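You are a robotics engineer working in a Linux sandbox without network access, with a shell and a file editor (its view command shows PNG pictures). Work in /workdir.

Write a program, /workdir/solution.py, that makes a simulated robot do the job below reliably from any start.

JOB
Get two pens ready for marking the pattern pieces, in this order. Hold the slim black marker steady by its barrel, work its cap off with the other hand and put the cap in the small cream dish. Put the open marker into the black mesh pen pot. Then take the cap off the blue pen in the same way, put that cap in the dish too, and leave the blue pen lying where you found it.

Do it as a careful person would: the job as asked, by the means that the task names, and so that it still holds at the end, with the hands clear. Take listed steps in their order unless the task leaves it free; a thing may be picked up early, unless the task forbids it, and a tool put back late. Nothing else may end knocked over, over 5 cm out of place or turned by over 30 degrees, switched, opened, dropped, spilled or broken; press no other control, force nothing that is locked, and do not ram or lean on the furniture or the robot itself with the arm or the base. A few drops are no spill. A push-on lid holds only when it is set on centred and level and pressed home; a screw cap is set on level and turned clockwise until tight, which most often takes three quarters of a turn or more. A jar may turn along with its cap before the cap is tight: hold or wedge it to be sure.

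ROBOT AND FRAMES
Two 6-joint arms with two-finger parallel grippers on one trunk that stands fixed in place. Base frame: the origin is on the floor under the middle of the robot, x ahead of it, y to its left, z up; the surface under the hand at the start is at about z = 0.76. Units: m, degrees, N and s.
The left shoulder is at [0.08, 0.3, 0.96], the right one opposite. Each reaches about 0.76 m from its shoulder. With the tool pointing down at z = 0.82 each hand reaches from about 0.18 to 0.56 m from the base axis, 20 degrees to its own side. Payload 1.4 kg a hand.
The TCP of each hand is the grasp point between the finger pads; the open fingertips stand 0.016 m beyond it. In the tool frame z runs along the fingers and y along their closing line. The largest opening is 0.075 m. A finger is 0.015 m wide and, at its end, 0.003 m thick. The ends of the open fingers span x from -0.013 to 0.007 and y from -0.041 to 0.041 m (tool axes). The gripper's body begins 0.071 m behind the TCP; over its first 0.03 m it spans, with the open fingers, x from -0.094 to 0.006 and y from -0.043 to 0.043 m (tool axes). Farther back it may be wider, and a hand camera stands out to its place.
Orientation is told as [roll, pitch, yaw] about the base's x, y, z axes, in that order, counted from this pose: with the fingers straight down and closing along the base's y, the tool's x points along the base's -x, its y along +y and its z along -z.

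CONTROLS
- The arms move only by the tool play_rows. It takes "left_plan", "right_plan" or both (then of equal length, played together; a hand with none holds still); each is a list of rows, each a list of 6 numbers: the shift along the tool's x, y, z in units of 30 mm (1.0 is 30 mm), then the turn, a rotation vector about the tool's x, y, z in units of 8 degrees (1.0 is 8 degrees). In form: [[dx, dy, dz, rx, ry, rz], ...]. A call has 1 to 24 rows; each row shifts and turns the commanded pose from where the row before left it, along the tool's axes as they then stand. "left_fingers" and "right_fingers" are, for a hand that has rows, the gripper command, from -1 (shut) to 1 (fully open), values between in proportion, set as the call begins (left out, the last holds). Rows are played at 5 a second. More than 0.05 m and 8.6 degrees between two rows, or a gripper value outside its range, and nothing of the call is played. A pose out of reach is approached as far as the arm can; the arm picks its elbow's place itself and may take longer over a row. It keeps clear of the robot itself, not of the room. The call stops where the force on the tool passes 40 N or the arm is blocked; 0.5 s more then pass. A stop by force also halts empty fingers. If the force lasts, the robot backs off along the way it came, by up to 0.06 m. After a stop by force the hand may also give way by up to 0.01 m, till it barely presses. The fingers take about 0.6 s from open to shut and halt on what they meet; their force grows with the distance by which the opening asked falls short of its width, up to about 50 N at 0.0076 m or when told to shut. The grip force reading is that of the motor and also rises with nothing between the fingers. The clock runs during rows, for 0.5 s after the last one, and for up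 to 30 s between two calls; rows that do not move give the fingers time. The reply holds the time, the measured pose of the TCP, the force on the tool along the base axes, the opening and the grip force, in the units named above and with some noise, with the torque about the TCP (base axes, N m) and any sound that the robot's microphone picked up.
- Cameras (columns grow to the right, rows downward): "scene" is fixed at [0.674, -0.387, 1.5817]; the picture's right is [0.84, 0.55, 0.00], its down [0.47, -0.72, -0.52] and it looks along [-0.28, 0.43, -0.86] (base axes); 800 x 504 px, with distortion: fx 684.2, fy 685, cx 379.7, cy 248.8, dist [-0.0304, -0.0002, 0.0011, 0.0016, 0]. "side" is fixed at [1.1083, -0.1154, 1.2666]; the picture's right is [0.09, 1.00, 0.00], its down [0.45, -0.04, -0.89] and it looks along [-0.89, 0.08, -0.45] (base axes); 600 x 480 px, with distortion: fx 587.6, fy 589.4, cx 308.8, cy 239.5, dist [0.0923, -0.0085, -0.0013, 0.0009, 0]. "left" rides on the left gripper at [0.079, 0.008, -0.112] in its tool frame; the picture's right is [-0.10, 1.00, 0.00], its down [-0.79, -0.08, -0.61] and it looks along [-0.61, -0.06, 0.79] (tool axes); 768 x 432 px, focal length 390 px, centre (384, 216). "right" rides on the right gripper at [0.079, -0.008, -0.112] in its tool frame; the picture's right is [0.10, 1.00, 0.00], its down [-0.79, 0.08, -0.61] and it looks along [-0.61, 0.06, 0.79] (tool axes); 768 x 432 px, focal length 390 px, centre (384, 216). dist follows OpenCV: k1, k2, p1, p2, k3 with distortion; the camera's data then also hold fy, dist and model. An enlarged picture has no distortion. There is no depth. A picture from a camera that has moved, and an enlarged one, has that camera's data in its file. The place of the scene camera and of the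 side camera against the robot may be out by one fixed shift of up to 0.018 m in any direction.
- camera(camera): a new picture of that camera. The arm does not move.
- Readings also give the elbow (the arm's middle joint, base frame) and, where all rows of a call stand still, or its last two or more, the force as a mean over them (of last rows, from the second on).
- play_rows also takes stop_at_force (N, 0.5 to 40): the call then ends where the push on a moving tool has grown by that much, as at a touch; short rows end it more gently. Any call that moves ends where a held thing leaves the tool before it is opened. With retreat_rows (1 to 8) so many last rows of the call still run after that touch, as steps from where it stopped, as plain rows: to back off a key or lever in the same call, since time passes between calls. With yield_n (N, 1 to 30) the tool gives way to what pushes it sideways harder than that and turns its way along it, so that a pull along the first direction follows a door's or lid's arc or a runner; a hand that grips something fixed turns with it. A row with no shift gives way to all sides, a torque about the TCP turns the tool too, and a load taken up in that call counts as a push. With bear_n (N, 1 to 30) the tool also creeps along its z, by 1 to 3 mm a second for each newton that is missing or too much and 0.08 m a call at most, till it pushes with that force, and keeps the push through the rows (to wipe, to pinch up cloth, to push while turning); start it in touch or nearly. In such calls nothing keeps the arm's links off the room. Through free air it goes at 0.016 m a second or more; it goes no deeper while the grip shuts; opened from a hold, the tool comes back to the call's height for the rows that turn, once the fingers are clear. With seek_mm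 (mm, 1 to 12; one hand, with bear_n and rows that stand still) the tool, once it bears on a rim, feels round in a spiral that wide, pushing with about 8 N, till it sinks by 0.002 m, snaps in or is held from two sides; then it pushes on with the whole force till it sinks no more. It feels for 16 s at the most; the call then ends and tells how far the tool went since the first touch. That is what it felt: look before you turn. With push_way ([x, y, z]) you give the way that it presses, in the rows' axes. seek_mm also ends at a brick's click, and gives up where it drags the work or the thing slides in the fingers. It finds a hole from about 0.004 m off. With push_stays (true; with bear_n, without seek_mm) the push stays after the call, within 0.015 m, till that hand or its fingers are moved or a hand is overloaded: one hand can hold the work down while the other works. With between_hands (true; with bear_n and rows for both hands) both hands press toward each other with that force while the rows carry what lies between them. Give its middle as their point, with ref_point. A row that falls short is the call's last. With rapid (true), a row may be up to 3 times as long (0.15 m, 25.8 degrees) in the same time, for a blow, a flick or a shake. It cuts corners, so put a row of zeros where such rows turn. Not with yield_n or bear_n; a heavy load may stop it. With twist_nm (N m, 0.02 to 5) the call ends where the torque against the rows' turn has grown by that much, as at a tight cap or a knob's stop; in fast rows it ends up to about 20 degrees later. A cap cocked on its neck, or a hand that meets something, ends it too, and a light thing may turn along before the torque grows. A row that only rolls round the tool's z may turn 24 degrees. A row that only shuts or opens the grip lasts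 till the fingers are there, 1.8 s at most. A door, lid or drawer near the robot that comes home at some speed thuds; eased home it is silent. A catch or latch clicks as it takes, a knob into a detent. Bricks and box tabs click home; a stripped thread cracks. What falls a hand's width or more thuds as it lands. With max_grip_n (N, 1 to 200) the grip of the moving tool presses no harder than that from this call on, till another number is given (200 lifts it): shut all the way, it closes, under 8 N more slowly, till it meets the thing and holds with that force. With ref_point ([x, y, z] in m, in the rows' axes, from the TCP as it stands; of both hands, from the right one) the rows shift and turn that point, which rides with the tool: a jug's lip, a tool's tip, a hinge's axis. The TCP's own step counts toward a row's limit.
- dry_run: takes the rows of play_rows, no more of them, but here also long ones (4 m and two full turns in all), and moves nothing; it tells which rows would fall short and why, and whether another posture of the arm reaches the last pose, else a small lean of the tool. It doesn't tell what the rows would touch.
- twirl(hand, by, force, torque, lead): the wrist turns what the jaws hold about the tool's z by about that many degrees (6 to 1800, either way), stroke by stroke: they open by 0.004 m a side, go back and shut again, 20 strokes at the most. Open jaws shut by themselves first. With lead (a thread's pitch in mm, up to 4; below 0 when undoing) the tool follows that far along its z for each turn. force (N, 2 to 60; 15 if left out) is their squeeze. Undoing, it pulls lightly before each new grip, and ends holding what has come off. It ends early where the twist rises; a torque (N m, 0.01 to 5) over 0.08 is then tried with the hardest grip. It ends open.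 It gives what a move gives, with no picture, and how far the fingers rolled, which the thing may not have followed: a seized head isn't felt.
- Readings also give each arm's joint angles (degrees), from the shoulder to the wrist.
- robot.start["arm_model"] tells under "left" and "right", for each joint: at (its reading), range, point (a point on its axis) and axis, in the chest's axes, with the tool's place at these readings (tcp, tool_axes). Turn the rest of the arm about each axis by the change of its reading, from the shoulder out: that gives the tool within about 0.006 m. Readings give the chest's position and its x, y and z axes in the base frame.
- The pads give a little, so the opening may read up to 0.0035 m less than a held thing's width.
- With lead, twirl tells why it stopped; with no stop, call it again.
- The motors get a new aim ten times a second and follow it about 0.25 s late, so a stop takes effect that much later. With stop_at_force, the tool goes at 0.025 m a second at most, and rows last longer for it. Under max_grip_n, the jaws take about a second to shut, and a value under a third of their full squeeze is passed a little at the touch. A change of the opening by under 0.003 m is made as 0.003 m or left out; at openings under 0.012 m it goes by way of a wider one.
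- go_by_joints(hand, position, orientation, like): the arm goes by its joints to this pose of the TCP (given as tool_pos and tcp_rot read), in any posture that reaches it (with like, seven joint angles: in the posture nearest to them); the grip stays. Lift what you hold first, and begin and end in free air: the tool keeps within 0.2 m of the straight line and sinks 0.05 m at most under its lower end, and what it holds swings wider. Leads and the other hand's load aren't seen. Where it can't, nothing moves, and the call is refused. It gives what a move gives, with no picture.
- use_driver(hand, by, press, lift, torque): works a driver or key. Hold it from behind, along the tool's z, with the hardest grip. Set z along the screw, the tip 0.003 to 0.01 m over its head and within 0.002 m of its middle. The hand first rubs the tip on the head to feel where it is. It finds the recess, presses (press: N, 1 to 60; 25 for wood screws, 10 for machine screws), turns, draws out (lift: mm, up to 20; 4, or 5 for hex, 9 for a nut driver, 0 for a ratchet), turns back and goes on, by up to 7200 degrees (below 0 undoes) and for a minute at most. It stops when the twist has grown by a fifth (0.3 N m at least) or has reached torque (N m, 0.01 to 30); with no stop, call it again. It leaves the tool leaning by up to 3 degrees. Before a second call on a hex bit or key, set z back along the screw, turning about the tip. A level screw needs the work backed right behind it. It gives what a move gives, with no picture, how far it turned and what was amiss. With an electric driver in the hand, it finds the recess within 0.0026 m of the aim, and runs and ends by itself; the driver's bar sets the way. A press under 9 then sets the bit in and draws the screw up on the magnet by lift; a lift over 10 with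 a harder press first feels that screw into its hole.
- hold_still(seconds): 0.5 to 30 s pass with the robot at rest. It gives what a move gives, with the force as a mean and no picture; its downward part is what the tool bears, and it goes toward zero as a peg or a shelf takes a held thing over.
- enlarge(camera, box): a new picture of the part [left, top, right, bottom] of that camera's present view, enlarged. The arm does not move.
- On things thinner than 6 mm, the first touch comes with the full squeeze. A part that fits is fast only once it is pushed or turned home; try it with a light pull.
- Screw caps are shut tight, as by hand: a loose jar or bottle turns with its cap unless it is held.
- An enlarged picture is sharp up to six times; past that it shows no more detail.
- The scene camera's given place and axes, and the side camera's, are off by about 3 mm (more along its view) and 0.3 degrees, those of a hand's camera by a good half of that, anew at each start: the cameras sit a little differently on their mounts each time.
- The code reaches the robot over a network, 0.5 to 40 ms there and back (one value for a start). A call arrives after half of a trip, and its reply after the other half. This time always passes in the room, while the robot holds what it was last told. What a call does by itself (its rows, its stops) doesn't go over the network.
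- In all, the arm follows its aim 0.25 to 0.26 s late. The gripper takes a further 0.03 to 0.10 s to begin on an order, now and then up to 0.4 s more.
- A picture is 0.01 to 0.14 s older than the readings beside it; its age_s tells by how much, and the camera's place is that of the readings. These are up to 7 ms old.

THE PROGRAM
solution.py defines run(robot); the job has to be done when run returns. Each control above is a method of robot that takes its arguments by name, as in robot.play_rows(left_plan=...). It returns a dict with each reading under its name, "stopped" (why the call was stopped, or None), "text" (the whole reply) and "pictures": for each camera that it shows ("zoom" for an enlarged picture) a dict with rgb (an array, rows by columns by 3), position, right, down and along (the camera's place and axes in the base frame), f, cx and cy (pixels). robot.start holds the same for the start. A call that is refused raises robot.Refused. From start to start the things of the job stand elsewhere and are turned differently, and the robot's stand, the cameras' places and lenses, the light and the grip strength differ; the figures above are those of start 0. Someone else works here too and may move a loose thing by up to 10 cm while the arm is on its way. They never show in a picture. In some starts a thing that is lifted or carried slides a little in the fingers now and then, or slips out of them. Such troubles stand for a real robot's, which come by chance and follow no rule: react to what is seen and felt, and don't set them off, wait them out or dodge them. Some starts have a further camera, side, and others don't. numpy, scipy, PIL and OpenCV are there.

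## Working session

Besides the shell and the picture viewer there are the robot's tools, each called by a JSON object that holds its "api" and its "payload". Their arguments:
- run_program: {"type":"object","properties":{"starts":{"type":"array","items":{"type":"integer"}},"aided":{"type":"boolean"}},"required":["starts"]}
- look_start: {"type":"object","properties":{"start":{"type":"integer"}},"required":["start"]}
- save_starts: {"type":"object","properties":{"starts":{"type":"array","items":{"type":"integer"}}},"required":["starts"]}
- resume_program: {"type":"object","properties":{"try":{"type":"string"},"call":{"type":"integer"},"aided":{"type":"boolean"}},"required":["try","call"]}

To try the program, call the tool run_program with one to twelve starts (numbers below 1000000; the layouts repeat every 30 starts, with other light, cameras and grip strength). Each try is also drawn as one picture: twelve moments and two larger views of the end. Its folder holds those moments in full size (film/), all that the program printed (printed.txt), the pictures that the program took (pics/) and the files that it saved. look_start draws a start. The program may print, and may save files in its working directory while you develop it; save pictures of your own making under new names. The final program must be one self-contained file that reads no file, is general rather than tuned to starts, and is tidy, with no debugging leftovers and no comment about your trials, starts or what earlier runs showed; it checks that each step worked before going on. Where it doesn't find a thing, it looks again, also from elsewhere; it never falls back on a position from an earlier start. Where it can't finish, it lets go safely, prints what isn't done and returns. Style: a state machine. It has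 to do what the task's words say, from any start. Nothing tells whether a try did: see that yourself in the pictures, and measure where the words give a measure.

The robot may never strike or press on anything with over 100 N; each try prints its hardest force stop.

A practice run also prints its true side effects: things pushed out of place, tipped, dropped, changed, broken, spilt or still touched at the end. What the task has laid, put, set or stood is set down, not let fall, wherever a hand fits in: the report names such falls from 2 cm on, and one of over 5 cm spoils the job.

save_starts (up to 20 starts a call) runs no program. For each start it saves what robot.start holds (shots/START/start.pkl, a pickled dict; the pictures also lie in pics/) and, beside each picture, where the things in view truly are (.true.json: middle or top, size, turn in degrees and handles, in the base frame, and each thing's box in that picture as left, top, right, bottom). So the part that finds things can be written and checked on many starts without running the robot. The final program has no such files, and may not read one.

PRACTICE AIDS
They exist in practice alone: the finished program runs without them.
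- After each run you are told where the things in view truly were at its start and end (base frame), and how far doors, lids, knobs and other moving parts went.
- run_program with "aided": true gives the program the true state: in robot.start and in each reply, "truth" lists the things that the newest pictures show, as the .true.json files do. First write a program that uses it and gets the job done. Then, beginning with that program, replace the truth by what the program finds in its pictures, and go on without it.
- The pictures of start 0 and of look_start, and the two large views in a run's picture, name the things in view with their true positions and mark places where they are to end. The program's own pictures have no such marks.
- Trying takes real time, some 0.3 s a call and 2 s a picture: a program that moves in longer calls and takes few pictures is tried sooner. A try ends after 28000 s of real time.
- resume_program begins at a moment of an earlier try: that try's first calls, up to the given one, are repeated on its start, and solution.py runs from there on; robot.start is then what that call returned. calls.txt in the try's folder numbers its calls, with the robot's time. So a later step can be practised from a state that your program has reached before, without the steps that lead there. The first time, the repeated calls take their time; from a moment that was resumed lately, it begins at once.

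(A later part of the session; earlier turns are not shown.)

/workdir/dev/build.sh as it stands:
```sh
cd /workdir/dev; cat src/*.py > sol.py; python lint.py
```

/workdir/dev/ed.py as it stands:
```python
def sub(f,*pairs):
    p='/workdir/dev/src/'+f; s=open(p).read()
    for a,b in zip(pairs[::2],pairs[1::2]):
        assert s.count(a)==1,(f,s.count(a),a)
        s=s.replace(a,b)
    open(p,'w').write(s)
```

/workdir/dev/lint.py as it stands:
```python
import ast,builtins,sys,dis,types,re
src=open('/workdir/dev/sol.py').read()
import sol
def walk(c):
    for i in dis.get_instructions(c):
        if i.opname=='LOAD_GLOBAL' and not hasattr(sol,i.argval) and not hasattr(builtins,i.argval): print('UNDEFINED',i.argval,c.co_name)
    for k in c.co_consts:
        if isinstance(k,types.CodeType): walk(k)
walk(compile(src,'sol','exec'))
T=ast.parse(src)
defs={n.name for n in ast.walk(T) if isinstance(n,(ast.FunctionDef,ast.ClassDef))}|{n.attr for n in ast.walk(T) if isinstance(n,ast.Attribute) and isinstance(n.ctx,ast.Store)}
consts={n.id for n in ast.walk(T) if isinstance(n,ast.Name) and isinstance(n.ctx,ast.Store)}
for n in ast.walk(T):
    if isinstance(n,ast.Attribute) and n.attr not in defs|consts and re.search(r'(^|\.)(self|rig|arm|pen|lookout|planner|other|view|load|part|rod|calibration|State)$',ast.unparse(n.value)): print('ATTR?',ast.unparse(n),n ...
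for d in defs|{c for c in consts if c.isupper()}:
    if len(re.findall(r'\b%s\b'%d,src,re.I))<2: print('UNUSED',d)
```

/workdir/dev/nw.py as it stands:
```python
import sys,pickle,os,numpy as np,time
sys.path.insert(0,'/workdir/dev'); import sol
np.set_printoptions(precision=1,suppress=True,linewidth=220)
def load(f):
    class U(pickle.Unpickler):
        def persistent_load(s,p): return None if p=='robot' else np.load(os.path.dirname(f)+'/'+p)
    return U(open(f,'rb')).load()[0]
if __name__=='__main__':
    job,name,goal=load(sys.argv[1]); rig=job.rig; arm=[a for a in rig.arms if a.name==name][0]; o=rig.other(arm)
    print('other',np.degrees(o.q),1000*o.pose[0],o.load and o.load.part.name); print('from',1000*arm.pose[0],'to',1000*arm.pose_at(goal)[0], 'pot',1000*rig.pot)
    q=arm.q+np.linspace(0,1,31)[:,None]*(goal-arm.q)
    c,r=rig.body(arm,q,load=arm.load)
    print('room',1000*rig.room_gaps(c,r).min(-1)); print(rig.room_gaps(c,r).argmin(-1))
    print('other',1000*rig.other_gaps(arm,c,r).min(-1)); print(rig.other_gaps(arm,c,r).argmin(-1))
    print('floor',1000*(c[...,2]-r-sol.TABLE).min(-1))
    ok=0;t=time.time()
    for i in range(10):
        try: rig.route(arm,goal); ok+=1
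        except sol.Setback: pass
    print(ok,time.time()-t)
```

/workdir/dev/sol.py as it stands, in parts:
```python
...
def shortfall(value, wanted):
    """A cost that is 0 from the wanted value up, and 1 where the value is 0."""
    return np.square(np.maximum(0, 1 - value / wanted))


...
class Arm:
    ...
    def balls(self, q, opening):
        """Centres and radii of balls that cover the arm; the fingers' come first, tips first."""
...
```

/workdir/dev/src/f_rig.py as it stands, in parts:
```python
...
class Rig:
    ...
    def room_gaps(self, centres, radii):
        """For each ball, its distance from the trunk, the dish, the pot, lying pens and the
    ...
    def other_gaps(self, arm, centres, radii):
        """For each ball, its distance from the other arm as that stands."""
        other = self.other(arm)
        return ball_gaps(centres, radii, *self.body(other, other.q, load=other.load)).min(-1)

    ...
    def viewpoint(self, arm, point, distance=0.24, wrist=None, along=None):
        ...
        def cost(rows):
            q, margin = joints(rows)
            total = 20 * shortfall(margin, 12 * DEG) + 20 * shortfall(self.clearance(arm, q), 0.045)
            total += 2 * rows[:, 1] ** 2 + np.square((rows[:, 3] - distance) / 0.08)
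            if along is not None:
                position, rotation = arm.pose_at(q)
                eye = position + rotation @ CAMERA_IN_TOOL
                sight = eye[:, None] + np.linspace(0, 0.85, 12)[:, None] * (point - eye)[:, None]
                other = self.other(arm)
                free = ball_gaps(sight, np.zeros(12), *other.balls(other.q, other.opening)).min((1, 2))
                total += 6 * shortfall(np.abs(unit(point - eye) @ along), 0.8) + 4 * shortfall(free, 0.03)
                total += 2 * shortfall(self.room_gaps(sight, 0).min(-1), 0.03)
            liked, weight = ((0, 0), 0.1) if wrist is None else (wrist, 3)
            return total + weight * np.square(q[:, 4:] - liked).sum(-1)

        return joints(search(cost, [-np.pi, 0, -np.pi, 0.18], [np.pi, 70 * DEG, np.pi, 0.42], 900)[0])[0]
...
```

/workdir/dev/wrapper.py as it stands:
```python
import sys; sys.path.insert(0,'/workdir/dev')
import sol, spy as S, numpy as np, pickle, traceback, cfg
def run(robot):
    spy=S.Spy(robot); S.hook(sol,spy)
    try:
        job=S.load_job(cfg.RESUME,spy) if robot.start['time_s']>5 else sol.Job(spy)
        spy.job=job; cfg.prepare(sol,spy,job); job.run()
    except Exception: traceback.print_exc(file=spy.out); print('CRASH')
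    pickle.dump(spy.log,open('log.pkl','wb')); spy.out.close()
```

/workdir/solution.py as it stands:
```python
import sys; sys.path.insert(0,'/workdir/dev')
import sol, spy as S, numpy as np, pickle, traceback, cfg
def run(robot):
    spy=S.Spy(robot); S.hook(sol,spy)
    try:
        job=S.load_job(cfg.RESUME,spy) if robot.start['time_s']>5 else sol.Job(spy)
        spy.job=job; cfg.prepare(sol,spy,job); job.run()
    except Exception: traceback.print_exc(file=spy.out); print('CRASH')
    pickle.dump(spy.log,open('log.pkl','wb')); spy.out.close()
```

{"api": "run_program", "payload": {"starts": [99,100,101,102,103,104,105,106,107,108], "aided": true}}

```text
start 99: the program ran to its end; ended at 432 s after 323 calls; force stops 0; side effects: none; picture: runs/031_start99/film.png
truly, at the start (base frame, m): pattern marker middle [0.622, 0.152, 0.766], turned -135.0 degrees; button dish middle [0.42, 0.058, 0.776], turned -103.0 degrees; pen pot middle [0.573, -0.019, 0.809], turned 47.0 degrees; blue fabric pen middle [0.548, -0.113, 0.766], turned -135.0 degrees; pen cap middle [0.579, 0.191, 0.766], turned -135.0 degrees; red fabric pen middle [0.621, -0.209, 0.766], turned -128.0 degrees; pen cap middle [0.587, -0.156, 0.766], turned -135.0 degrees; pen cap middle [0.665, -0.247, 0.766], turned -128.0 degrees; steam iron middle [0.247, -0.578, 0.829], turned 164.0 degrees; pocket welt piece middle [0.707, -0.17, 0.761], its own corners [[0.679, -0.071, 0.76], [0.608, -0.141, 0.76], [0.735, -0.269, 0.761], [0.806, -0.198, 0.76]], 100% lying open; interfacing offcut middle [0.579, -0.599, 0.766], its own corners [[0.573, -0.562, 0.766], [0.519, -0.618, 0.767], [0.595, -0.625, 0.766], [0.655, -0.61, 0.766]], 100% lying open
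truly, at the end (base frame, m): pattern marker middle [0.573, -0.02, 0.82], turned 90.0 degrees; button dish middle [0.421, 0.061, 0.776], turned -103.0 degrees; pen pot middle [0.576, -0.018, 0.809], turned 49.0 degrees; blue fabric pen middle [0.555, -0.11, 0.765], turned -138.0 degrees; red fabric pen middle [0.621, -0.209, 0.766], turned -128.0 degrees; pen cap middle [0.422, 0.071, 0.773], turned -104.0 degrees; pen cap middle [0.419, 0.04, 0.773], turned -93.0 degrees; pen cap middle [0.665, -0.247, 0.766], turned -128.0 degrees; heat dial middle [0.241, -0.576, 0.836], turned to 0.0 degrees (shut 0.0, open 270.0); steam iron middle [0.247, -0.578, 0.829], turned 164.0 degrees; pocket welt piece middle [0.707, -0.17, 0.761], its own corners [[0.679, -0.071, 0.76], [0.608, -0.141, 0.76], [0.735, -0.269, 0.761], [0.806, -0.198, 0.76]], 100% lying open; interfacing offcut middle [0.579, -0.599, 0.766], its own corners [[0.573, -0.562, 0.766], [0.519, -0.618, 0.767], [0.595, -0.625, 0.766], [0.655, -0.61, 0.766]], 100% lying open
truly, parts that move: spray button slides from 0 (shut) to 5 (open) mm: -0 at the start, -0 to -0 on the way, -0 at the end; steam slider slides from 0 (shut) to 10 (open) mm: 0 at the start, 0 to 0 on the way, 0 at the end; fill flap turns from 0 (shut) to 120 (open) degrees: -0 at the start, -0 to -0 on the way, -0 at the end; heat dial turns from 0 (shut) to 270 (open) degrees: 0 at the start, 0 to 0 on the way, 0 at the end
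Setback in JOIN_HANDS: a move ended early: stopped in row 4 (left hand): the held thing left the tool; the commanded pose is now the measured one
Setback in JOIN_HANDS: a move ended early: stopped in row 9 (left hand): the held thing left the tool; the commanded pose is now the measured one
The job is done.

start 100: the program ran to its end; ended at 441 s after 330 calls; force stops 0; side effects: none; picture: runs/031_start100/film.png
truly, at the start (base frame, m): pattern marker middle [0.433, 0.097, 0.766], turned -90.0 degrees; button dish middle [0.33, -0.096, 0.776], turned 125.0 degrees; pen pot middle [0.52, 0.009, 0.809], turned -43.0 degrees; blue fabric pen middle [0.567, -0.143, 0.766], turned -90.0 degrees; pen cap middle [0.375, 0.095, 0.766], turned -90.0 degrees; pattern weight middle [0.64, 0.285, 0.775], turned -90.0 degrees; pen cap middle [0.625, -0.145, 0.766], turned -90.0 degrees; red fabric pen middle [0.687, -0.159, 0.766], turned -83.0 degrees; pattern weight middle [0.715, 0.287, 0.775], turned -70.0 degrees; pen cap middle [0.745, -0.155, 0.766], turned -83.0 degrees; pocket welt piece middle [0.72, -0.07, 0.761], its own corners [[0.63, -0.02, 0.76], [0.63, -0.12, 0.76], [0.81, -0.12, 0.761], [0.81, -0.02, 0.76]], 100% lying open; pattern weight middle [0.79, 0.283, 0.775], turned -50.0 degrees
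truly, at the end (base frame, m): pattern marker middle [0.518, 0.013, 0.82], turned -131.0 degrees; button dish middle [0.331, -0.096, 0.776], turned 125.0 degrees; pen pot middle [0.521, 0.008, 0.809], turned -44.0 degrees; blue fabric pen middle [0.567, -0.133, 0.765], turned -91.0 degrees; pen cap middle [0.339, -0.116, 0.773], turned -38.0 degrees; pen cap middle [0.33, -0.088, 0.773], turned 127.0 degrees; pattern weight middle [0.64, 0.285, 0.775], turned -90.0 degrees; red fabric pen middle [0.687, -0.159, 0.766], turned -83.0 degrees; pen cap middle [0.745, -0.155, 0.766], turned -83.0 degrees; pocket welt piece middle [0.72, -0.07, 0.761], its own corners [[0.63, -0.02, 0.76], [0.63, -0.12, 0.76], [0.81, -0.12, 0.761], [0.81, -0.02, 0.76]], 100% lying open; pattern weight middle [0.79, 0.283, 0.775], turned -50.0 degrees
truly, parts that move: spray button slides from 0 (shut) to 5 (open) mm: -0 at the start, -0 to -0 on the way, -0 at the end; heat dial turns from 0 (shut) to 270 (open) degrees: 0 at the start, 0 to 0 on the way, 0 at the end; fill flap turns from 0 (shut) to 120 (open) degrees: -0 at the start, -0 to -0 on the way, -0 at the end; steam shot button slides from 0 (shut) to 5 (open) mm: -0 at the start, -0 to -0 on the way, -0 at the end; steam slider slides from 0 (shut) to 10 (open) mm: 0 at the start, 0 to 0 on the way, 0 at the end
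Setback in JOIN_HANDS: a move ended early: stopped in row 15 (right hand): the held thing left the tool; the commanded pose is now the measured one
Setback in FETCH_PEN: the black marker slipped out of the fingers
The job is done.

start 101: the program ran to its end; ended at 352 s after 243 calls; force stops 0; side effects: none; picture: runs/031_start101/film.png
truly, at the start (base frame, m): pattern marker middle [0.587, 0.116, 0.766], turned -135.0 degrees; button dish middle [0.41, 0.041, 0.776], turned 124.0 degrees; pen pot middle [0.569, 0.014, 0.809], turned 125.0 degrees; blue fabric pen middle [0.512, -0.149, 0.766], turned -135.0 degrees; pen cap middle [0.551, -0.191, 0.766], turned -135.0 degrees; red fabric pen middle [0.586, -0.245, 0.766], turned -128.0 degrees; pen cap middle [0.544, 0.155, 0.766], turned -135.0 degrees; pen cap middle [0.629, -0.283, 0.766], turned -128.0 degrees; pocket welt piece middle [0.672, -0.205, 0.761], its own corners [[0.644, -0.106, 0.76], [0.573, -0.177, 0.76], [0.7, -0.304, 0.761], [0.771, -0.233, 0.76]], 100% lying open; spray button middle [0.247, -0.615, 0.877], slid to -0.0 (shut 0.0, open 0.005); fill flap middle [0.283, -0.633, 0.857], turned to -0.0 degrees (shut 0.0, open 120.0); steam shot button middle [0.242, -0.63, 0.877], slid to -0.0 (shut 0.0, open 0.005); steam iron middle [0.212, -0.614, 0.829], turned 164.0 degrees; interfacing offcut middle [0.544, -0.634, 0.766], its own corners [[0.537, -0.597, 0.766], [0.483, -0.653, 0.767], [0.559, -0.661, 0.766], [0.619, -0.645, 0.766]], 100% lying open
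truly, at the end (base frame, m): pattern marker middle [0.565, -0.042, 0.82], turned 19.0 degrees; button dish middle [0.41, 0.044, 0.776], turned 124.0 degrees; pen pot middle [0.568, -0.039, 0.809], turned 124.0 degrees; blue fabric pen middle [0.511, -0.139, 0.765], turned -138.0 degrees; red fabric pen middle [0.586, -0.245, 0.766], turned -128.0 degrees; pen cap middle [0.629, -0.283, 0.766], turned -128.0 degrees; pen cap middle [0.411, 0.052, 0.773], turned -108.0 degrees; pen cap middle [0.409, 0.025, 0.773], turned -95.0 degrees; pocket welt piece middle [0.672, -0.205, 0.761], its own corners [[0.644, -0.106, 0.76], [0.573, -0.177, 0.76], [0.7, -0.304, 0.761], [0.771, -0.233, 0.76]], 100% lying open; spray button middle [0.247, -0.615, 0.877], slid to -0.0 (shut 0.0, open 0.005); fill flap middle [0.283, -0.633, 0.857], turned to -0.0 degrees (shut 0.0, open 120.0); steam shot button middle [0.242, -0.63, 0.877], slid to -0.0 (shut 0.0, open 0.005); steam iron middle [0.212, -0.614, 0.829], turned 164.0 degrees; interfacing offcut middle [0.544, -0.634, 0.766], its own corners [[0.537, -0.597, 0.766], [0.483, -0.653, 0.767], [0.559, -0.661, 0.766], [0.619, -0.645, 0.766]], 100% lying open
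truly, parts that move: spray button slides from 0 (shut) to 5 (open) mm: -0 at the start, -0 to -0 on the way, -0 at the end; fill flap turns from 0 (shut) to 120 (open) degrees: -0 at the start, -0 to -0 on the way, -0 at the end; steam shot button slides from 0 (shut) to 5 (open) mm: -0 at the start, -0 to -0 on the way, -0 at the end; steam slider slides from 0 (shut) to 10 (open) mm: 0 at the start, 0 to 0 on the way, 0 at the end; heat dial turns from 0 (shut) to 270 (open) degrees: 0 at the start, 0 to 0 on the way, 0 at the end
The job is done.

start 102: the program ran to its end; ended at 416 s after 273 calls; force stops 0; side effects: none; picture: runs/031_start102/film.png
truly, at the start (base frame, m): pattern marker middle [0.622, 0.152, 0.766], turned -135.0 degrees; button dish middle [0.508, 0.087, 0.776], turned 113.0 degrees; pen pot middle [0.598, -0.051, 0.809], turned -70.0 degrees; blue fabric pen middle [0.548, -0.113, 0.766], turned -135.0 degrees; pen cap middle [0.579, 0.191, 0.766], turned -135.0 degrees; pen cap middle [0.587, -0.156, 0.766], turned -135.0 degrees; red fabric pen middle [0.621, -0.209, 0.766], turned -128.0 degrees; pen cap middle [0.665, -0.247, 0.766], turned -128.0 degrees; heat dial middle [0.241, -0.576, 0.836], turned to 0.0 degrees (shut 0.0, open 270.0); steam iron middle [0.247, -0.578, 0.829], turned 164.0 degrees; pocket welt piece middle [0.707, -0.17, 0.761], its own corners [[0.679, -0.071, 0.76], [0.608, -0.141, 0.76], [0.735, -0.269, 0.761], [0.806, -0.198, 0.76]], 100% lying open; interfacing offcut middle [0.579, -0.599, 0.766], its own corners [[0.573, -0.562, 0.766], [0.519, -0.618, 0.767], [0.595, -0.625, 0.766], [0.655, -0.61, 0.766]], 100% lying open
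truly, at the end (base frame, m): pattern marker middle [0.595, -0.051, 0.82], turned -37.0 degrees; button dish middle [0.509, 0.089, 0.776], turned 113.0 degrees; pen pot middle [0.598, -0.051, 0.809], turned -70.0 degrees; blue fabric pen middle [0.546, -0.117, 0.765], turned -138.0 degrees; pen cap middle [0.512, 0.095, 0.773], turned -105.0 degrees; red fabric pen middle [0.621, -0.21, 0.766], turned -128.0 degrees; pen cap middle [0.502, 0.068, 0.773], turned 97.0 degrees; pen cap middle [0.665, -0.247, 0.766], turned -128.0 degrees; heat dial middle [0.241, -0.576, 0.836], turned to 0.0 degrees (shut 0.0, open 270.0); steam iron middle [0.247, -0.578, 0.829], turned 164.0 degrees; pocket welt piece middle [0.707, -0.17, 0.761], its own corners [[0.679, -0.071, 0.76], [0.608, -0.141, 0.76], [0.735, -0.269, 0.761], [0.806, -0.198, 0.76]], 100% lying open; interfacing offcut middle [0.579, -0.599, 0.766], its own corners [[0.573, -0.562, 0.766], [0.519, -0.618, 0.767], [0.595, -0.625, 0.766], [0.655, -0.61, 0.766]], 100% lying open
truly, parts that move: heat dial turns from 0 (shut) to 270 (open) degrees: 0 at the start, 0 to 0 on the way, 0 at the end; spray button slides from 0 (shut) to 5 (open) mm: -0 at the start, -0 to -0 on the way, -0 at the end; steam slider slides from 0 (shut) to 10 (open) mm: 0 at the start, 0 to 0 on the way, 0 at the end; fill flap turns from 0 (shut) to 120 (open) degrees: -0 at the start, -0 to -0 on the way, -0 at the end
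Setback in RETURN_BARREL: no clear way for the left arm
The job is done.

start 103: the program ran to its end; ended at 369 s after 239 calls; force stops 0; side effects: none; picture: runs/031_start103/film.png
truly, at the start (base frame, m): pattern marker middle [0.622, 0.081, 0.766], turned -135.0 degrees; button dish middle [0.397, 0.01, 0.776], turned -92.0 degrees; pen pot middle [0.577, -0.1, 0.809], turned -90.0 degrees; blue fabric pen middle [0.548, -0.184, 0.766], turned -135.0 degrees; pen cap middle [0.587, -0.227, 0.766], turned -135.0 degrees; red fabric pen middle [0.621, -0.28, 0.766], turned -128.0 degrees; pen cap middle [0.579, 0.12, 0.766], turned -135.0 degrees; pen cap middle [0.665, -0.318, 0.766], turned -128.0 degrees; pocket welt piece middle [0.707, -0.24, 0.761], its own corners [[0.679, -0.142, 0.76], [0.608, -0.212, 0.76], [0.735, -0.339, 0.761], [0.806, -0.269, 0.76]], 100% lying open; interfacing offcut middle [0.579, -0.67, 0.766], its own corners [[0.573, -0.633, 0.766], [0.519, -0.688, 0.767], [0.595, -0.696, 0.766], [0.655, -0.68, 0.766]], 100% lying open
truly, at the end (base frame, m): pattern marker middle [0.572, -0.106, 0.82], turned 143.0 degrees; button dish middle [0.397, 0.01, 0.776], turned -92.0 degrees; pen pot middle [0.577, -0.1, 0.809], turned -90.0 degrees; blue fabric pen middle [0.545, -0.183, 0.765], turned -135.0 degrees; red fabric pen middle [0.621, -0.28, 0.766], turned -128.0 degrees; pen cap middle [0.665, -0.318, 0.766], turned -128.0 degrees; pen cap middle [0.408, 0.013, 0.773], turned -121.0 degrees; pen cap middle [0.393, -0.004, 0.773], turned -109.0 degrees; pocket welt piece middle [0.707, -0.24, 0.761], its own corners [[0.679, -0.142, 0.76], [0.608, -0.212, 0.76], [0.735, -0.339, 0.761],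 [0.806, -0.269, 0.76]], 100% lying open; steam iron middle [0.247, -0.649, 0.829], turned 164.0 degrees; interfacing offcut middle [0.579, -0.67, 0.766], its own corners [[0.573, -0.633, 0.766], [0.519, -0.688, 0.767], [0.595, -0.696, 0.766], [0.655, -0.68, 0.766]], 100% lying open
truly, parts that move: spray button slides from 0 (shut) to 5 (open) mm: -0 at the start, -0 to -0 on the way, -0 at the end; steam slider slides from 0 (shut) to 10 (open) mm: 0 at the start, 0 to 0 on the way, 0 at the end; fill flap turns from 0 (shut) to 120 (open) degrees: -0 at the start, -0 to -0 on the way, -0 at the end; heat dial turns from 0 (shut) to 270 (open) degrees: 0 at the start, 0 to 0 on the way, 0 at the end
The job is done.

start 104: the program ran to its end; ended at 328 s after 237 calls; force stops 0; side effects: none; picture: runs/031_start104/film.png
truly, at the start (base frame, m): pattern marker middle [0.551, 0.081, 0.766], turned -135.0 degrees; button dish middle [0.413, 0.055, 0.776], turned -141.0 degrees; pen pot middle [0.576, -0.059, 0.809], turned -26.0 degrees; blue fabric pen middle [0.477, -0.184, 0.766], turned -135.0 degrees; pen cap middle [0.516, -0.227, 0.766], turned -135.0 degrees; red fabric pen middle [0.55, -0.28, 0.766], turned -128.0 degrees; pen cap middle [0.594, -0.318, 0.766], turned -128.0 degrees; pen cap middle [0.509, 0.12, 0.766], turned -135.0 degrees; pocket welt piece middle [0.636, -0.24, 0.761], its own corners [[0.608, -0.142, 0.76], [0.538, -0.212, 0.76], [0.665, -0.339, 0.761], [0.735, -0.269, 0.76]], 100% lying open; interfacing offcut middle [0.508, -0.67, 0.766], its own corners [[0.502, -0.633, 0.766], [0.448, -0.688, 0.767], [0.524, -0.696, 0.766], [0.584, -0.68, 0.766]], 100% lying open; steam iron middle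 [0.177, -0.649, 0.829], turned 164.0 degrees
truly, at the end (base frame, m): pattern marker middle [0.573, -0.065, 0.82], turned -103.0 degrees; button dish middle [0.413, 0.058, 0.776], turned -142.0 degrees; pen pot middle [0.577, -0.059, 0.809], turned -25.0 degrees; blue fabric pen middle [0.482, -0.177, 0.765], turned -138.0 degrees; red fabric pen middle [0.55, -0.28, 0.766], turned -128.0 degrees; pen cap middle [0.594, -0.318, 0.766], turned -128.0 degrees; pen cap middle [0.413, 0.067, 0.773], turned 71.0 degrees; pen cap middle [0.409, 0.037, 0.773], turned -99.0 degrees; pocket welt piece middle [0.636, -0.24, 0.761], its own corners [[0.608, -0.142, 0.76], [0.538, -0.212, 0.76], [0.665, -0.339, 0.761], [0.735, -0.269, 0.76]], 100% lying open; interfacing offcut middle [0.508, -0.67, 0.766], its own corners [[0.502, -0.633, 0.766], [0.448, -0.688, 0.767], [0.524, -0.696, 0.766], [0.584, -0.68, 0.766]], 100% lying open; steam iron middle [0.177, -0.649, 0.829], turned 164.0 degrees
truly, parts that move: steam slider slides from 0 (shut) to 10 (open) mm: 0 at the start, 0 to 0 on the way, 0 at the end; spray button slides from 0 (shut) to 5 (open) mm: -0 at the start, -0 to -0 on the way, -0 at the end; fill flap turns from 0 (shut) to 120 (open) degrees: -0 at the start, -0 to -0 on the way, -0 at the end; heat dial turns from 0 (shut) to 270 (open) degrees: 0 at the start, 0 to 0 on the way, 0 at the end
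The job is done.

start 105: the program ran to its end; ended at 349 s after 243 calls; force stops 0; side effects: none; picture: runs/031_start105/film.png
truly, at the start (base frame, m): pattern marker middle [0.587, 0.116, 0.766], turned -135.0 degrees; button dish middle [0.457, 0.04, 0.776], turned -122.0 degrees; pen pot middle [0.563, -0.062, 0.809], turned 69.0 degrees; blue fabric pen middle [0.512, -0.149, 0.766], turned -135.0 degrees; pen cap middle [0.551, -0.191, 0.766], turned -135.0 degrees; red fabric pen middle [0.586, -0.245, 0.766], turned -128.0 degrees; pen cap middle [0.544, 0.155, 0.766], turned -135.0 degrees; pen cap middle [0.629, -0.283, 0.766], turned -128.0 degrees; pocket welt piece middle [0.672, -0.205, 0.761], its own corners [[0.644, -0.106, 0.76], [0.573, -0.177, 0.76], [0.7, -0.304, 0.761], [0.771, -0.233, 0.76]], 100% lying open; fill flap middle [0.283, -0.633, 0.857], turned to -0.0 degrees (shut 0.0, open 120.0); steam iron middle [0.212, -0.614, 0.829], turned 164.0 degrees; interfacing offcut middle [0.544, -0.634, 0.766], its own corners [[0.537, -0.597, 0.766], [0.483, -0.653, 0.767], [0.559, -0.661, 0.766], [0.619, -0.645, 0.766]], 100% lying open
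truly, at the end (base frame, m): pattern marker middle [0.56, -0.069, 0.82], turned 151.0 degrees; button dish middle [0.457, 0.043, 0.776], turned -122.0 degrees; pen pot middle [0.563, -0.062, 0.809], turned 69.0 degrees; blue fabric pen middle [0.518, -0.145, 0.765], turned -137.0 degrees; red fabric pen middle [0.586, -0.245, 0.766], turned -128.0 degrees; pen cap middle [0.629, -0.283, 0.766], turned -128.0 degrees; pen cap middle [0.46, 0.05, 0.773], turned -106.0 degrees; pocket welt piece middle [0.672, -0.205, 0.761], its own corners [[0.644, -0.106, 0.76], [0.573, -0.177, 0.76], [0.7, -0.304, 0.761], [0.771, -0.233, 0.76]], 100% lying open; pen cap middle [0.457, 0.016, 0.773], turned -85.0 degrees; fill flap middle [0.283, -0.633, 0.857], turned to -0.0 degrees (shut 0.0, open 120.0); steam iron middle [0.212, -0.614, 0.829], turned 164.0 degrees; interfacing offcut middle [0.544, -0.634, 0.766], its own corners [[0.537, -0.597, 0.766], [0.483, -0.653, 0.767], [0.559, -0.661, 0.766], [0.619, -0.645, 0.766]], 100% lying open
truly, parts that move: fill flap turns from 0 (shut) to 120 (open) degrees: -0 at the start, -0 to -0 on the way, -0 at the end; spray button slides from 0 (shut) to 5 (open) mm: -0 at the start, -0 to -0 on the way, -0 at the end; steam slider slides from 0 (shut) to 10 (open) mm: 0 at the start, 0 to 0 on the way, 0 at the end; heat dial turns from 0 (shut) to 270 (open) degrees: 0 at the start, 0 to 0 on the way, 0 at the end; steam shot button slides from 0 (shut) to 5 (open) mm: -0 at the start, -0 to -0 on the way, -0 at the end
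The job is done.

start 106: the program ran to its end; ended at 319 s after 231 calls; force stops 0; side effects: none; picture: runs/031_start106/film.png
truly, at the start (base frame, m): pattern marker middle [0.433, 0.097, 0.766], turned -90.0 degrees; button dish middle [0.315, -0.03, 0.776], turned 85.0 degrees; pen pot middle [0.575, 0.107, 0.809], turned 110.0 degrees; blue fabric pen middle [0.567, -0.143, 0.766], turned -90.0 degrees; pen cap middle [0.375, 0.095, 0.766], turned -90.0 degrees; pattern weight middle [0.64, 0.285, 0.775], turned -90.0 degrees; pen cap middle [0.625, -0.145, 0.766], turned -90.0 degrees; red fabric pen middle [0.687, -0.159, 0.766], turned -83.0 degrees; pattern weight middle [0.715, 0.287, 0.775], turned -70.0 degrees; pen cap middle [0.745, -0.155, 0.766], turned -83.0 degrees; pattern weight middle [0.79, 0.283, 0.775], turned -50.0 degrees; pocket welt piece middle [0.72, -0.07, 0.761], its own corners [[0.63, -0.02, 0.76], [0.63, -0.12, 0.76], [0.81, -0.12, 0.761], [0.81, -0.02, 0.76]], 100% lying open
truly, at the end (base frame, m): pattern marker middle [0.567, 0.107, 0.82], turned -119.0 degrees; button dish middle [0.317, -0.028, 0.776], turned 85.0 degrees; pen pot middle [0.575, 0.107, 0.809], turned 110.0 degrees; blue fabric pen middle [0.559, -0.13, 0.765], turned -92.0 degrees; pattern weight middle [0.64, 0.285, 0.775], turned -90.0 degrees; pen cap middle [0.311, -0.041, 0.773], turned -130.0 degrees; pen cap middle [0.32, -0.018, 0.773], turned 58.0 degrees; red fabric pen middle [0.687, -0.159, 0.766], turned -83.0 degrees; pattern weight middle [0.715, 0.287, 0.775], turned -70.0 degrees; pen cap middle [0.745, -0.155, 0.766], turned -83.0 degrees; pocket welt piece middle [0.72, -0.07, 0.761], its own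 corners [[0.63, -0.02, 0.76], [0.63, -0.12, 0.76], [0.81, -0.12, 0.761], [0.81, -0.02, 0.76]], 100% lying open; pattern weight middle [0.79, 0.283, 0.775], turned -50.0 degrees
The job is done.

start 107: the program ran to its end; ended at 343 s after 242 calls; force stops 0; side effects: none; picture: runs/031_start107/film.png
truly, at the start (base frame, m): pattern marker middle [0.622, 0.152, 0.766], turned -135.0 degrees; button dish middle [0.484, 0.048, 0.776], turned -135.0 degrees; pen pot middle [0.647, 0.005, 0.809], turned 145.0 degrees; blue fabric pen middle [0.548, -0.113, 0.766], turned -135.0 degrees; pen cap middle [0.579, 0.191, 0.766], turned -135.0 degrees; red fabric pen middle [0.621, -0.209, 0.766], turned -128.0 degrees; pen cap middle [0.587, -0.156, 0.766], turned -135.0 degrees; pen cap middle [0.665, -0.247, 0.766], turned -128.0 degrees; steam iron middle [0.247, -0.578, 0.829], turned 164.0 degrees; pocket welt piece middle [0.707, -0.17, 0.761], its own corners [[0.679, -0.071, 0.76], [0.608, -0.141, 0.76], [0.735, -0.269, 0.761], [0.806, -0.198, 0.76]], 100% lying open; interfacing offcut middle [0.579, -0.599, 0.766], its own corners [[0.573, -0.562, 0.766], [0.519, -0.618, 0.767], [0.595, -0.625, 0.766], [0.655, -0.61, 0.766]], 100% lying open
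truly, at the end (base frame, m): pattern marker middle [0.629, 0.064, 0.82], turned 68.0 degrees; button dish middle [0.484, 0.047, 0.776], turned -135.0 degrees; pen pot middle [0.633, 0.062, 0.809], turned 144.0 degrees; blue fabric pen middle [0.551, -0.105, 0.765], turned -138.0 degrees; red fabric pen middle [0.621, -0.209, 0.766], turned -128.0 degrees; pen cap middle [0.487, 0.065, 0.773], turned -107.0 degrees; pen cap middle [0.483, 0.043, 0.773], turned 70.0 degrees; pen cap middle [0.665, -0.247, 0.766], turned -128.0 degrees; steam iron middle [0.247, -0.578, 0.829], turned 164.0 degrees; pocket welt piece middle [0.707, -0.17, 0.761], its own corners [[0.679, -0.071, 0.76], [0.608, -0.141, 0.76], [0.735, -0.269, 0.761], [0.806, -0.198, 0.76]], 100% lying open; interfacing offcut middle [0.579, -0.599, 0.766], its own corners [[0.573, -0.562, 0.766], [0.519, -0.618, 0.767], [0.595, -0.625, 0.766], [0.655, -0.61, 0.766]], 100% lying open
truly, parts that move: heat dial turns from 0 (shut) to 270 (open) degrees: 0 at the start, 0 to 0 on the way, 0 at the end; self clean button slides from 0 (shut) to 2 (open) mm: -0 at the start, -0 to -0 on the way, -0 at the end; spray button slides from 0 (shut) to 5 (open) mm: -0 at the start, -0 to -0 on the way, -0 at the end; steam slider slides from 0 (shut) to 10 (open) mm: 0 at the start, 0 to 0 on the way, 0 at the end; fill flap turns from 0 (shut) to 120 (open) degrees: -0 at the start, -0 to -0 on the way, -0 at the end; steam shot button slides from 0 (shut) to 5 (open) mm: -0 at the start, -0 to -0 on the way, -0 at the end
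The job is done.

start 108: the program ran to its end; ended at 374 s after 261 calls; force stops 0; side effects: none; picture: runs/031_start108/film.png
truly, at the start (base frame, m): pattern marker middle [0.587, 0.116, 0.766], turned -135.0 degrees; button dish middle [0.425, 0.057, 0.776], turned -129.0 degrees; pen pot middle [0.639, -0.013, 0.809], turned 37.0 degrees; blue fabric pen middle [0.512, -0.149, 0.766], turned -135.0 degrees; pen cap middle [0.551, -0.191, 0.766], turned -135.0 degrees; red fabric pen middle [0.586, -0.245, 0.766], turned -128.0 degrees; pen cap middle [0.544, 0.155, 0.766], turned -135.0 degrees; pen cap middle [0.629, -0.283, 0.766], turned -128.0 degrees; pocket welt piece middle [0.672, -0.205, 0.761], its own corners [[0.644, -0.106, 0.76], [0.573, -0.177, 0.76], [0.7, -0.304, 0.761], [0.771, -0.233, 0.76]], 100% lying open; heat dial middle [0.205, -0.612, 0.836], turned to 0.0 degrees (shut 0.0, open 270.0); steam iron middle [0.212, -0.614, 0.829], turned 164.0 degrees; interfacing offcut middle [0.544, -0.634, 0.766], its own corners [[0.537, -0.597, 0.766], [0.483, -0.653, 0.767], [0.559, -0.661, 0.766], [0.619, -0.645, 0.766]], 100% lying open
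truly, at the end (base frame, m): pattern marker middle [0.635, -0.012, 0.82], turned -46.0 degrees; button dish middle [0.425, 0.057, 0.776], turned -128.0 degrees; pen pot middle [0.639, -0.013, 0.809], turned 37.0 degrees; blue fabric pen middle [0.513, -0.149, 0.765], turned -138.0 degrees; red fabric pen middle [0.586, -0.245, 0.766], turned -128.0 degrees; pen cap middle [0.629, -0.283, 0.766], turned -128.0 degrees; pen cap middle [0.427, 0.064, 0.773], turned 81.0 degrees; pen cap middle [0.434, 0.039, 0.773], turned 33.0 degrees; pocket welt piece middle [0.672, -0.205, 0.761], its own corners [[0.644, -0.106, 0.76], [0.573, -0.177, 0.76], [0.7, -0.304, 0.761], [0.771, -0.233, 0.76]], 100% lying open; heat dial middle [0.205, -0.612, 0.836], turned to 0.0 degrees (shut 0.0, open 270.0); steam iron middle [0.212, -0.614, 0.829], turned 164.0 degrees; interfacing offcut middle [0.544, -0.634, 0.766], its own corners [[0.537, -0.597, 0.766], [0.483, -0.653, 0.767], [0.559, -0.661, 0.766], [0.619, -0.645, 0.766]], 100% lying open
truly, parts that move: heat dial turns from 0 (shut) to 270 (open) degrees: 0 at the start, 0 to 0 on the way, 0 at the end; spray button slides from 0 (shut) to 5 (open) mm: -0 at the start, -0 to -0 on the way, -0 at the end; steam slider slides from 0 (shut) to 10 (open) mm: 0 at the start, 0 to 0 on the way, 0 at the end; fill flap turns from 0 (shut) to 120 (open) degrees: -0 at the start, -0 to -0 on the way, -0 at the end
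The job is done.
```

```bash
cd /workdir; cp dev/final_v2.py solution.py; python3 dev/sm.py 31 | grep -v "in pot 10.0\|find open black marker 0.[0-8]\|grip \|learn \|find red\|job is done" | cut -c1-130; grep -B8 -A6 NOWAY runs/031_start102/dbg.txt | cut -c1-200; python3 dev/nw.py runs/031_start102/noway*.pkl
```

```text
##### 031_start108
  JOIN_HANDS [89] held slide 0.1 pivot 0.9 err [-0.9 5.2 -0.6]
  DISH_CAP [212] in dish black None
  DISH_CAP [220] unsettled right [ 1. -0.3 -5.5] tol 3.0
  DISH_CAP [220] let go blue pen's cap ends z [24.7 25. ]
  RETURN_BAR [240] again red pen None
##### 031_start99
  JOIN_HANDS [63] STOP stopped in row 4 (left hand): the held thing left the tool; the commanded pose is now the measured one 0.0 
  JOIN_HANDS [64] PRINT Setback in JOIN_HANDS: a move ended early: stopped in row 4 (left hand): the held thing left the tool; the
  JOIN_HANDS [101] STOP stopped in row 9 (left hand): the held thing left the tool; the commanded pose is now the measured one 0.0
  JOIN_HANDS [102] PRINT Setback in JOIN_HANDS: a move ended early: stopped in row 9 (left hand): the held thing left the tool; th
  FETCH_PEN [227] again red pen [-21. 17.8]
  FETCH_PEN [232] unsettled right [1.9 0.1 5.2] tol 1.5
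  JOIN_HANDS [247] meet 9.4 [ 18. 20. 131. -11. 36. -97.] [ 451. -104. 853.] [ 0.9 0. -0.5]
  DISH_CAP [275] in dish black None
  RETURN_BAR [300] held slide 4.0 pivot 0.4 err [-5.3 0.8 0.9]
##### 031_start106
  SURVEY [5] find black marker 1.10 [11.2 -3.9 -0.1]
  FETCH_PEN [62] shut left 0.0115 tips 1.1 shift [3.6 2.3 0. ]
  FETCH_PEN [140] again red pen [-7.3 -3.2]
  DISH_CAP [186] in dish black None
  RETURN_BAR [208] again red pen [6.2 6. ]
##### 031_start107
  SURVEY [12] MOVED pen pot [-16. 57. 0.] -1.0
##### 031_start103
  SURVEY [5] find black marker 1.04 [ 10.4 -13.8 -0.1]
  FETCH_PEN [55] unsettled left [-0.2 -1.8 3.8] tol 1.5
  FETCH_PEN [67] shut left 0.0115 tips 1.5 shift [ 4.5 -2.6 -0.3]
  JOIN_HANDS [80] held slide -8.3 pivot -0.3 err [-7.8 1. 4. ]
  JOIN_HANDS [85] held slide -3.8 pivot -0.0 err [-11.7 1.3 5.1]
  POT_BARREL [118] held slide 14.0 pivot 0.4 err [1.3 0.3 1.7]
  POT_BARREL [128] let go open black marker ends z [151.5 18.6]
  CHECK_ALL [228] find open black marker 0.94 [29. 75.6 54.4]
##### 031_start102
  SURVEY [5] find black marker 1.05 [-1.6 -0.3 -0.1]
  FETCH_PEN [74] find black marker 0.98 [-0.5 2.2 -0.1]
  FETCH_PEN [80] find black marker 1.04 [ 0.3 2.3 -0.1]
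  RETURN_BAR [235] PRINT Setback in RETURN_BARREL: no clear way for the left arm
  RETURN_BAR [244] held slide 5.0 pivot -0.8 err [6.6 0.8 3. ]
  RETURN_BAR [252] held slide 3.3 pivot 0.2 err [9.7 0.1 2.9]
  RETURN_BAR [260] again open blue pen [ 3.6 -5.7]
##### 031_start104
  FETCH_PEN [157] unsettled left [-3.3 -0.4 0.1] tol 1.0
##### 031_start101
  SURVEY [5] find black marker 0.98 [ 7.9 -4.8 -0.1]
  SURVEY [12] MOVED pen pot [ -1. -54. 0.] -1.0
##### 031_start100
  JOIN_HANDS [65] held slide -1.2 pivot 3.5 err [ 2.9 -1.3 4.6]
  JOIN_HANDS [66] STOP stopped in row 15 (right hand): the held thing left the tool; the commanded pose is now the measured one 0.
  JOIN_HANDS [67] PRINT Setback in JOIN_HANDS: a move ended early: stopped in row 15 (right hand): the held thing left the tool; t
  FETCH_PEN [96] PRINT Setback in FETCH_PEN: the black marker slipped out of the fingers
  RECOVER [98] STOP stopped in row 1 (right hand): the held thing left the tool; the commanded pose is now the measured one 0.0222
  RECOVER [103] MOVED pattern marker [-11. 6. 0.] 7.0
  FETCH_PEN [124] unsettled right [-3.5 -1. -2.4] tol 1.5
  FETCH_PEN [136] shut right 0.0117 tips 1.3 shift [-2.2 4.5 -0.4]
  POT_BARREL [190] held slide 3.5 pivot -1.9 err [ 1.4 -1. 5.6]
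  FETCH_PEN [226] unsettled right [0.8 0.7 3.4] tol 1.5
  FETCH_PEN [236] unsettled right [3.5 1.1 1.3] tol 1.0
  FETCH_PEN [238] shut right 0.009 tips -0.4 shift [9.4 2.1 0.3]
##### 031_start105
  FETCH_PEN [148] unsettled left [ 0.5 -0.1 4.2] tol 1.5
[218]   dish_plan 0.8 [-26.  45.  88.  24.  -0.  -5.]
[218]   in dish black [2.6 8.1]
[218]   dish_plan 3.1 [-27.  44.  92.  20.   6. -37.]
[220]   let go blue pen's cap ends z [22.6 21.6]
[226]   in dish blue [ -4.6 -17.5]
[227] == RETURN_BARREL 334s
[232]   held slide -0.7 pivot 0.3 err [-1.5 -1.6  0.6]
[232]   goal_plan 0.1 [ 38.  56.  75.  45. -19. -95.]
[235]   NOWAY left [ 0. 27. 94. 60. -0.  0.] [-67.  73.  48.  29.  65.  83.] ends [58.9 41.6]
[235] PRINT Setback in RETURN_BARREL: no clear way for the left arm
[235] == RECOVER 354s
[239] == RETURN_BARREL 364s
[244]   held slide 5.0 pivot -0.8 err [6.6 0.8 3. ]
[244]   goal_plan 0.2 [ 38.  56.  75.  44. -20. -96.]
[252]   held slide 3.3 pivot 0.2 err [9.7 0.1 2.9]
other [ 38.   51.3  71.9  52.8 -19.2 -95.2] [508.1 -79.5 825.7] open blue pen
from [411.2 300.2 885.3] to [ 444.9 -148.8  870.3] pot [598. -50. 760.]
room [58.9 59.1 59.3 59.5 59.6 59.8 59.9 60.1 60.2 60.3 60.4 59.6 52.1 47.4 46.3 33.2 18.4  7.7  1.6  0.1  5.6  5.9  8.8  5.5  7.9 17.9 32.9 51.1 60.3 60.1 59.9]
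[40 40 40 40 40 40 40 40 40 40 40  0  0  0  0 17 17 17 17 17 11 11  7  1  1  1  1  1 40 40 40]
other [188.8 174.4 159.9 145.2 130.5 115.8 101.1  86.7  70.   51.8  33.7  16.   -2.5 -21.7 -40.2 -55.7 -62.2 -63.6 -81.9 -75.  -55.5 -47.3 -36.7 -42.2 -44.4 -37.6 -18.7  -6.   10.2  29.3  41.6]
[22 22 22 22 22 22 22 22 32 32 32 32 31 31 31 31 25 34 34 34 34 34 28 29 30 30 30  2  0  0 30]
floor [109.3 105.  101.   97.4  94.   91.   88.3  86.   83.9  82.2  80.8  79.8  79.   78.4  78.2  78.2  78.4  78.8  79.5  80.3  81.2  78.8  74.3  69.9  65.6  61.4  57.3  53.3  49.3  45.5  41.7]
10 33.42026329040527
```

```bash
cd /workdir/dev; cat > e1.py <<'EOF'
from ed import sub
sub('f_rig.py',
'''                total += 2 * shortfall(self.room_gaps(sight, 0).min(-1), 0.03)
''',
'''                total += 2 * shortfall(self.room_gaps(sight, 0).min(-1), 0.03)
                on_the_way = arm.balls(arm.q + 0.7 * (q - arm.q), arm.opening)
                total += shortfall(self.other_gaps(arm, *on_the_way).min(-1), 0.03)
''')
EOF
python3 e1.py && sh build.sh && cp wrapper.py ../solution.py
```

```text
(no output)
```

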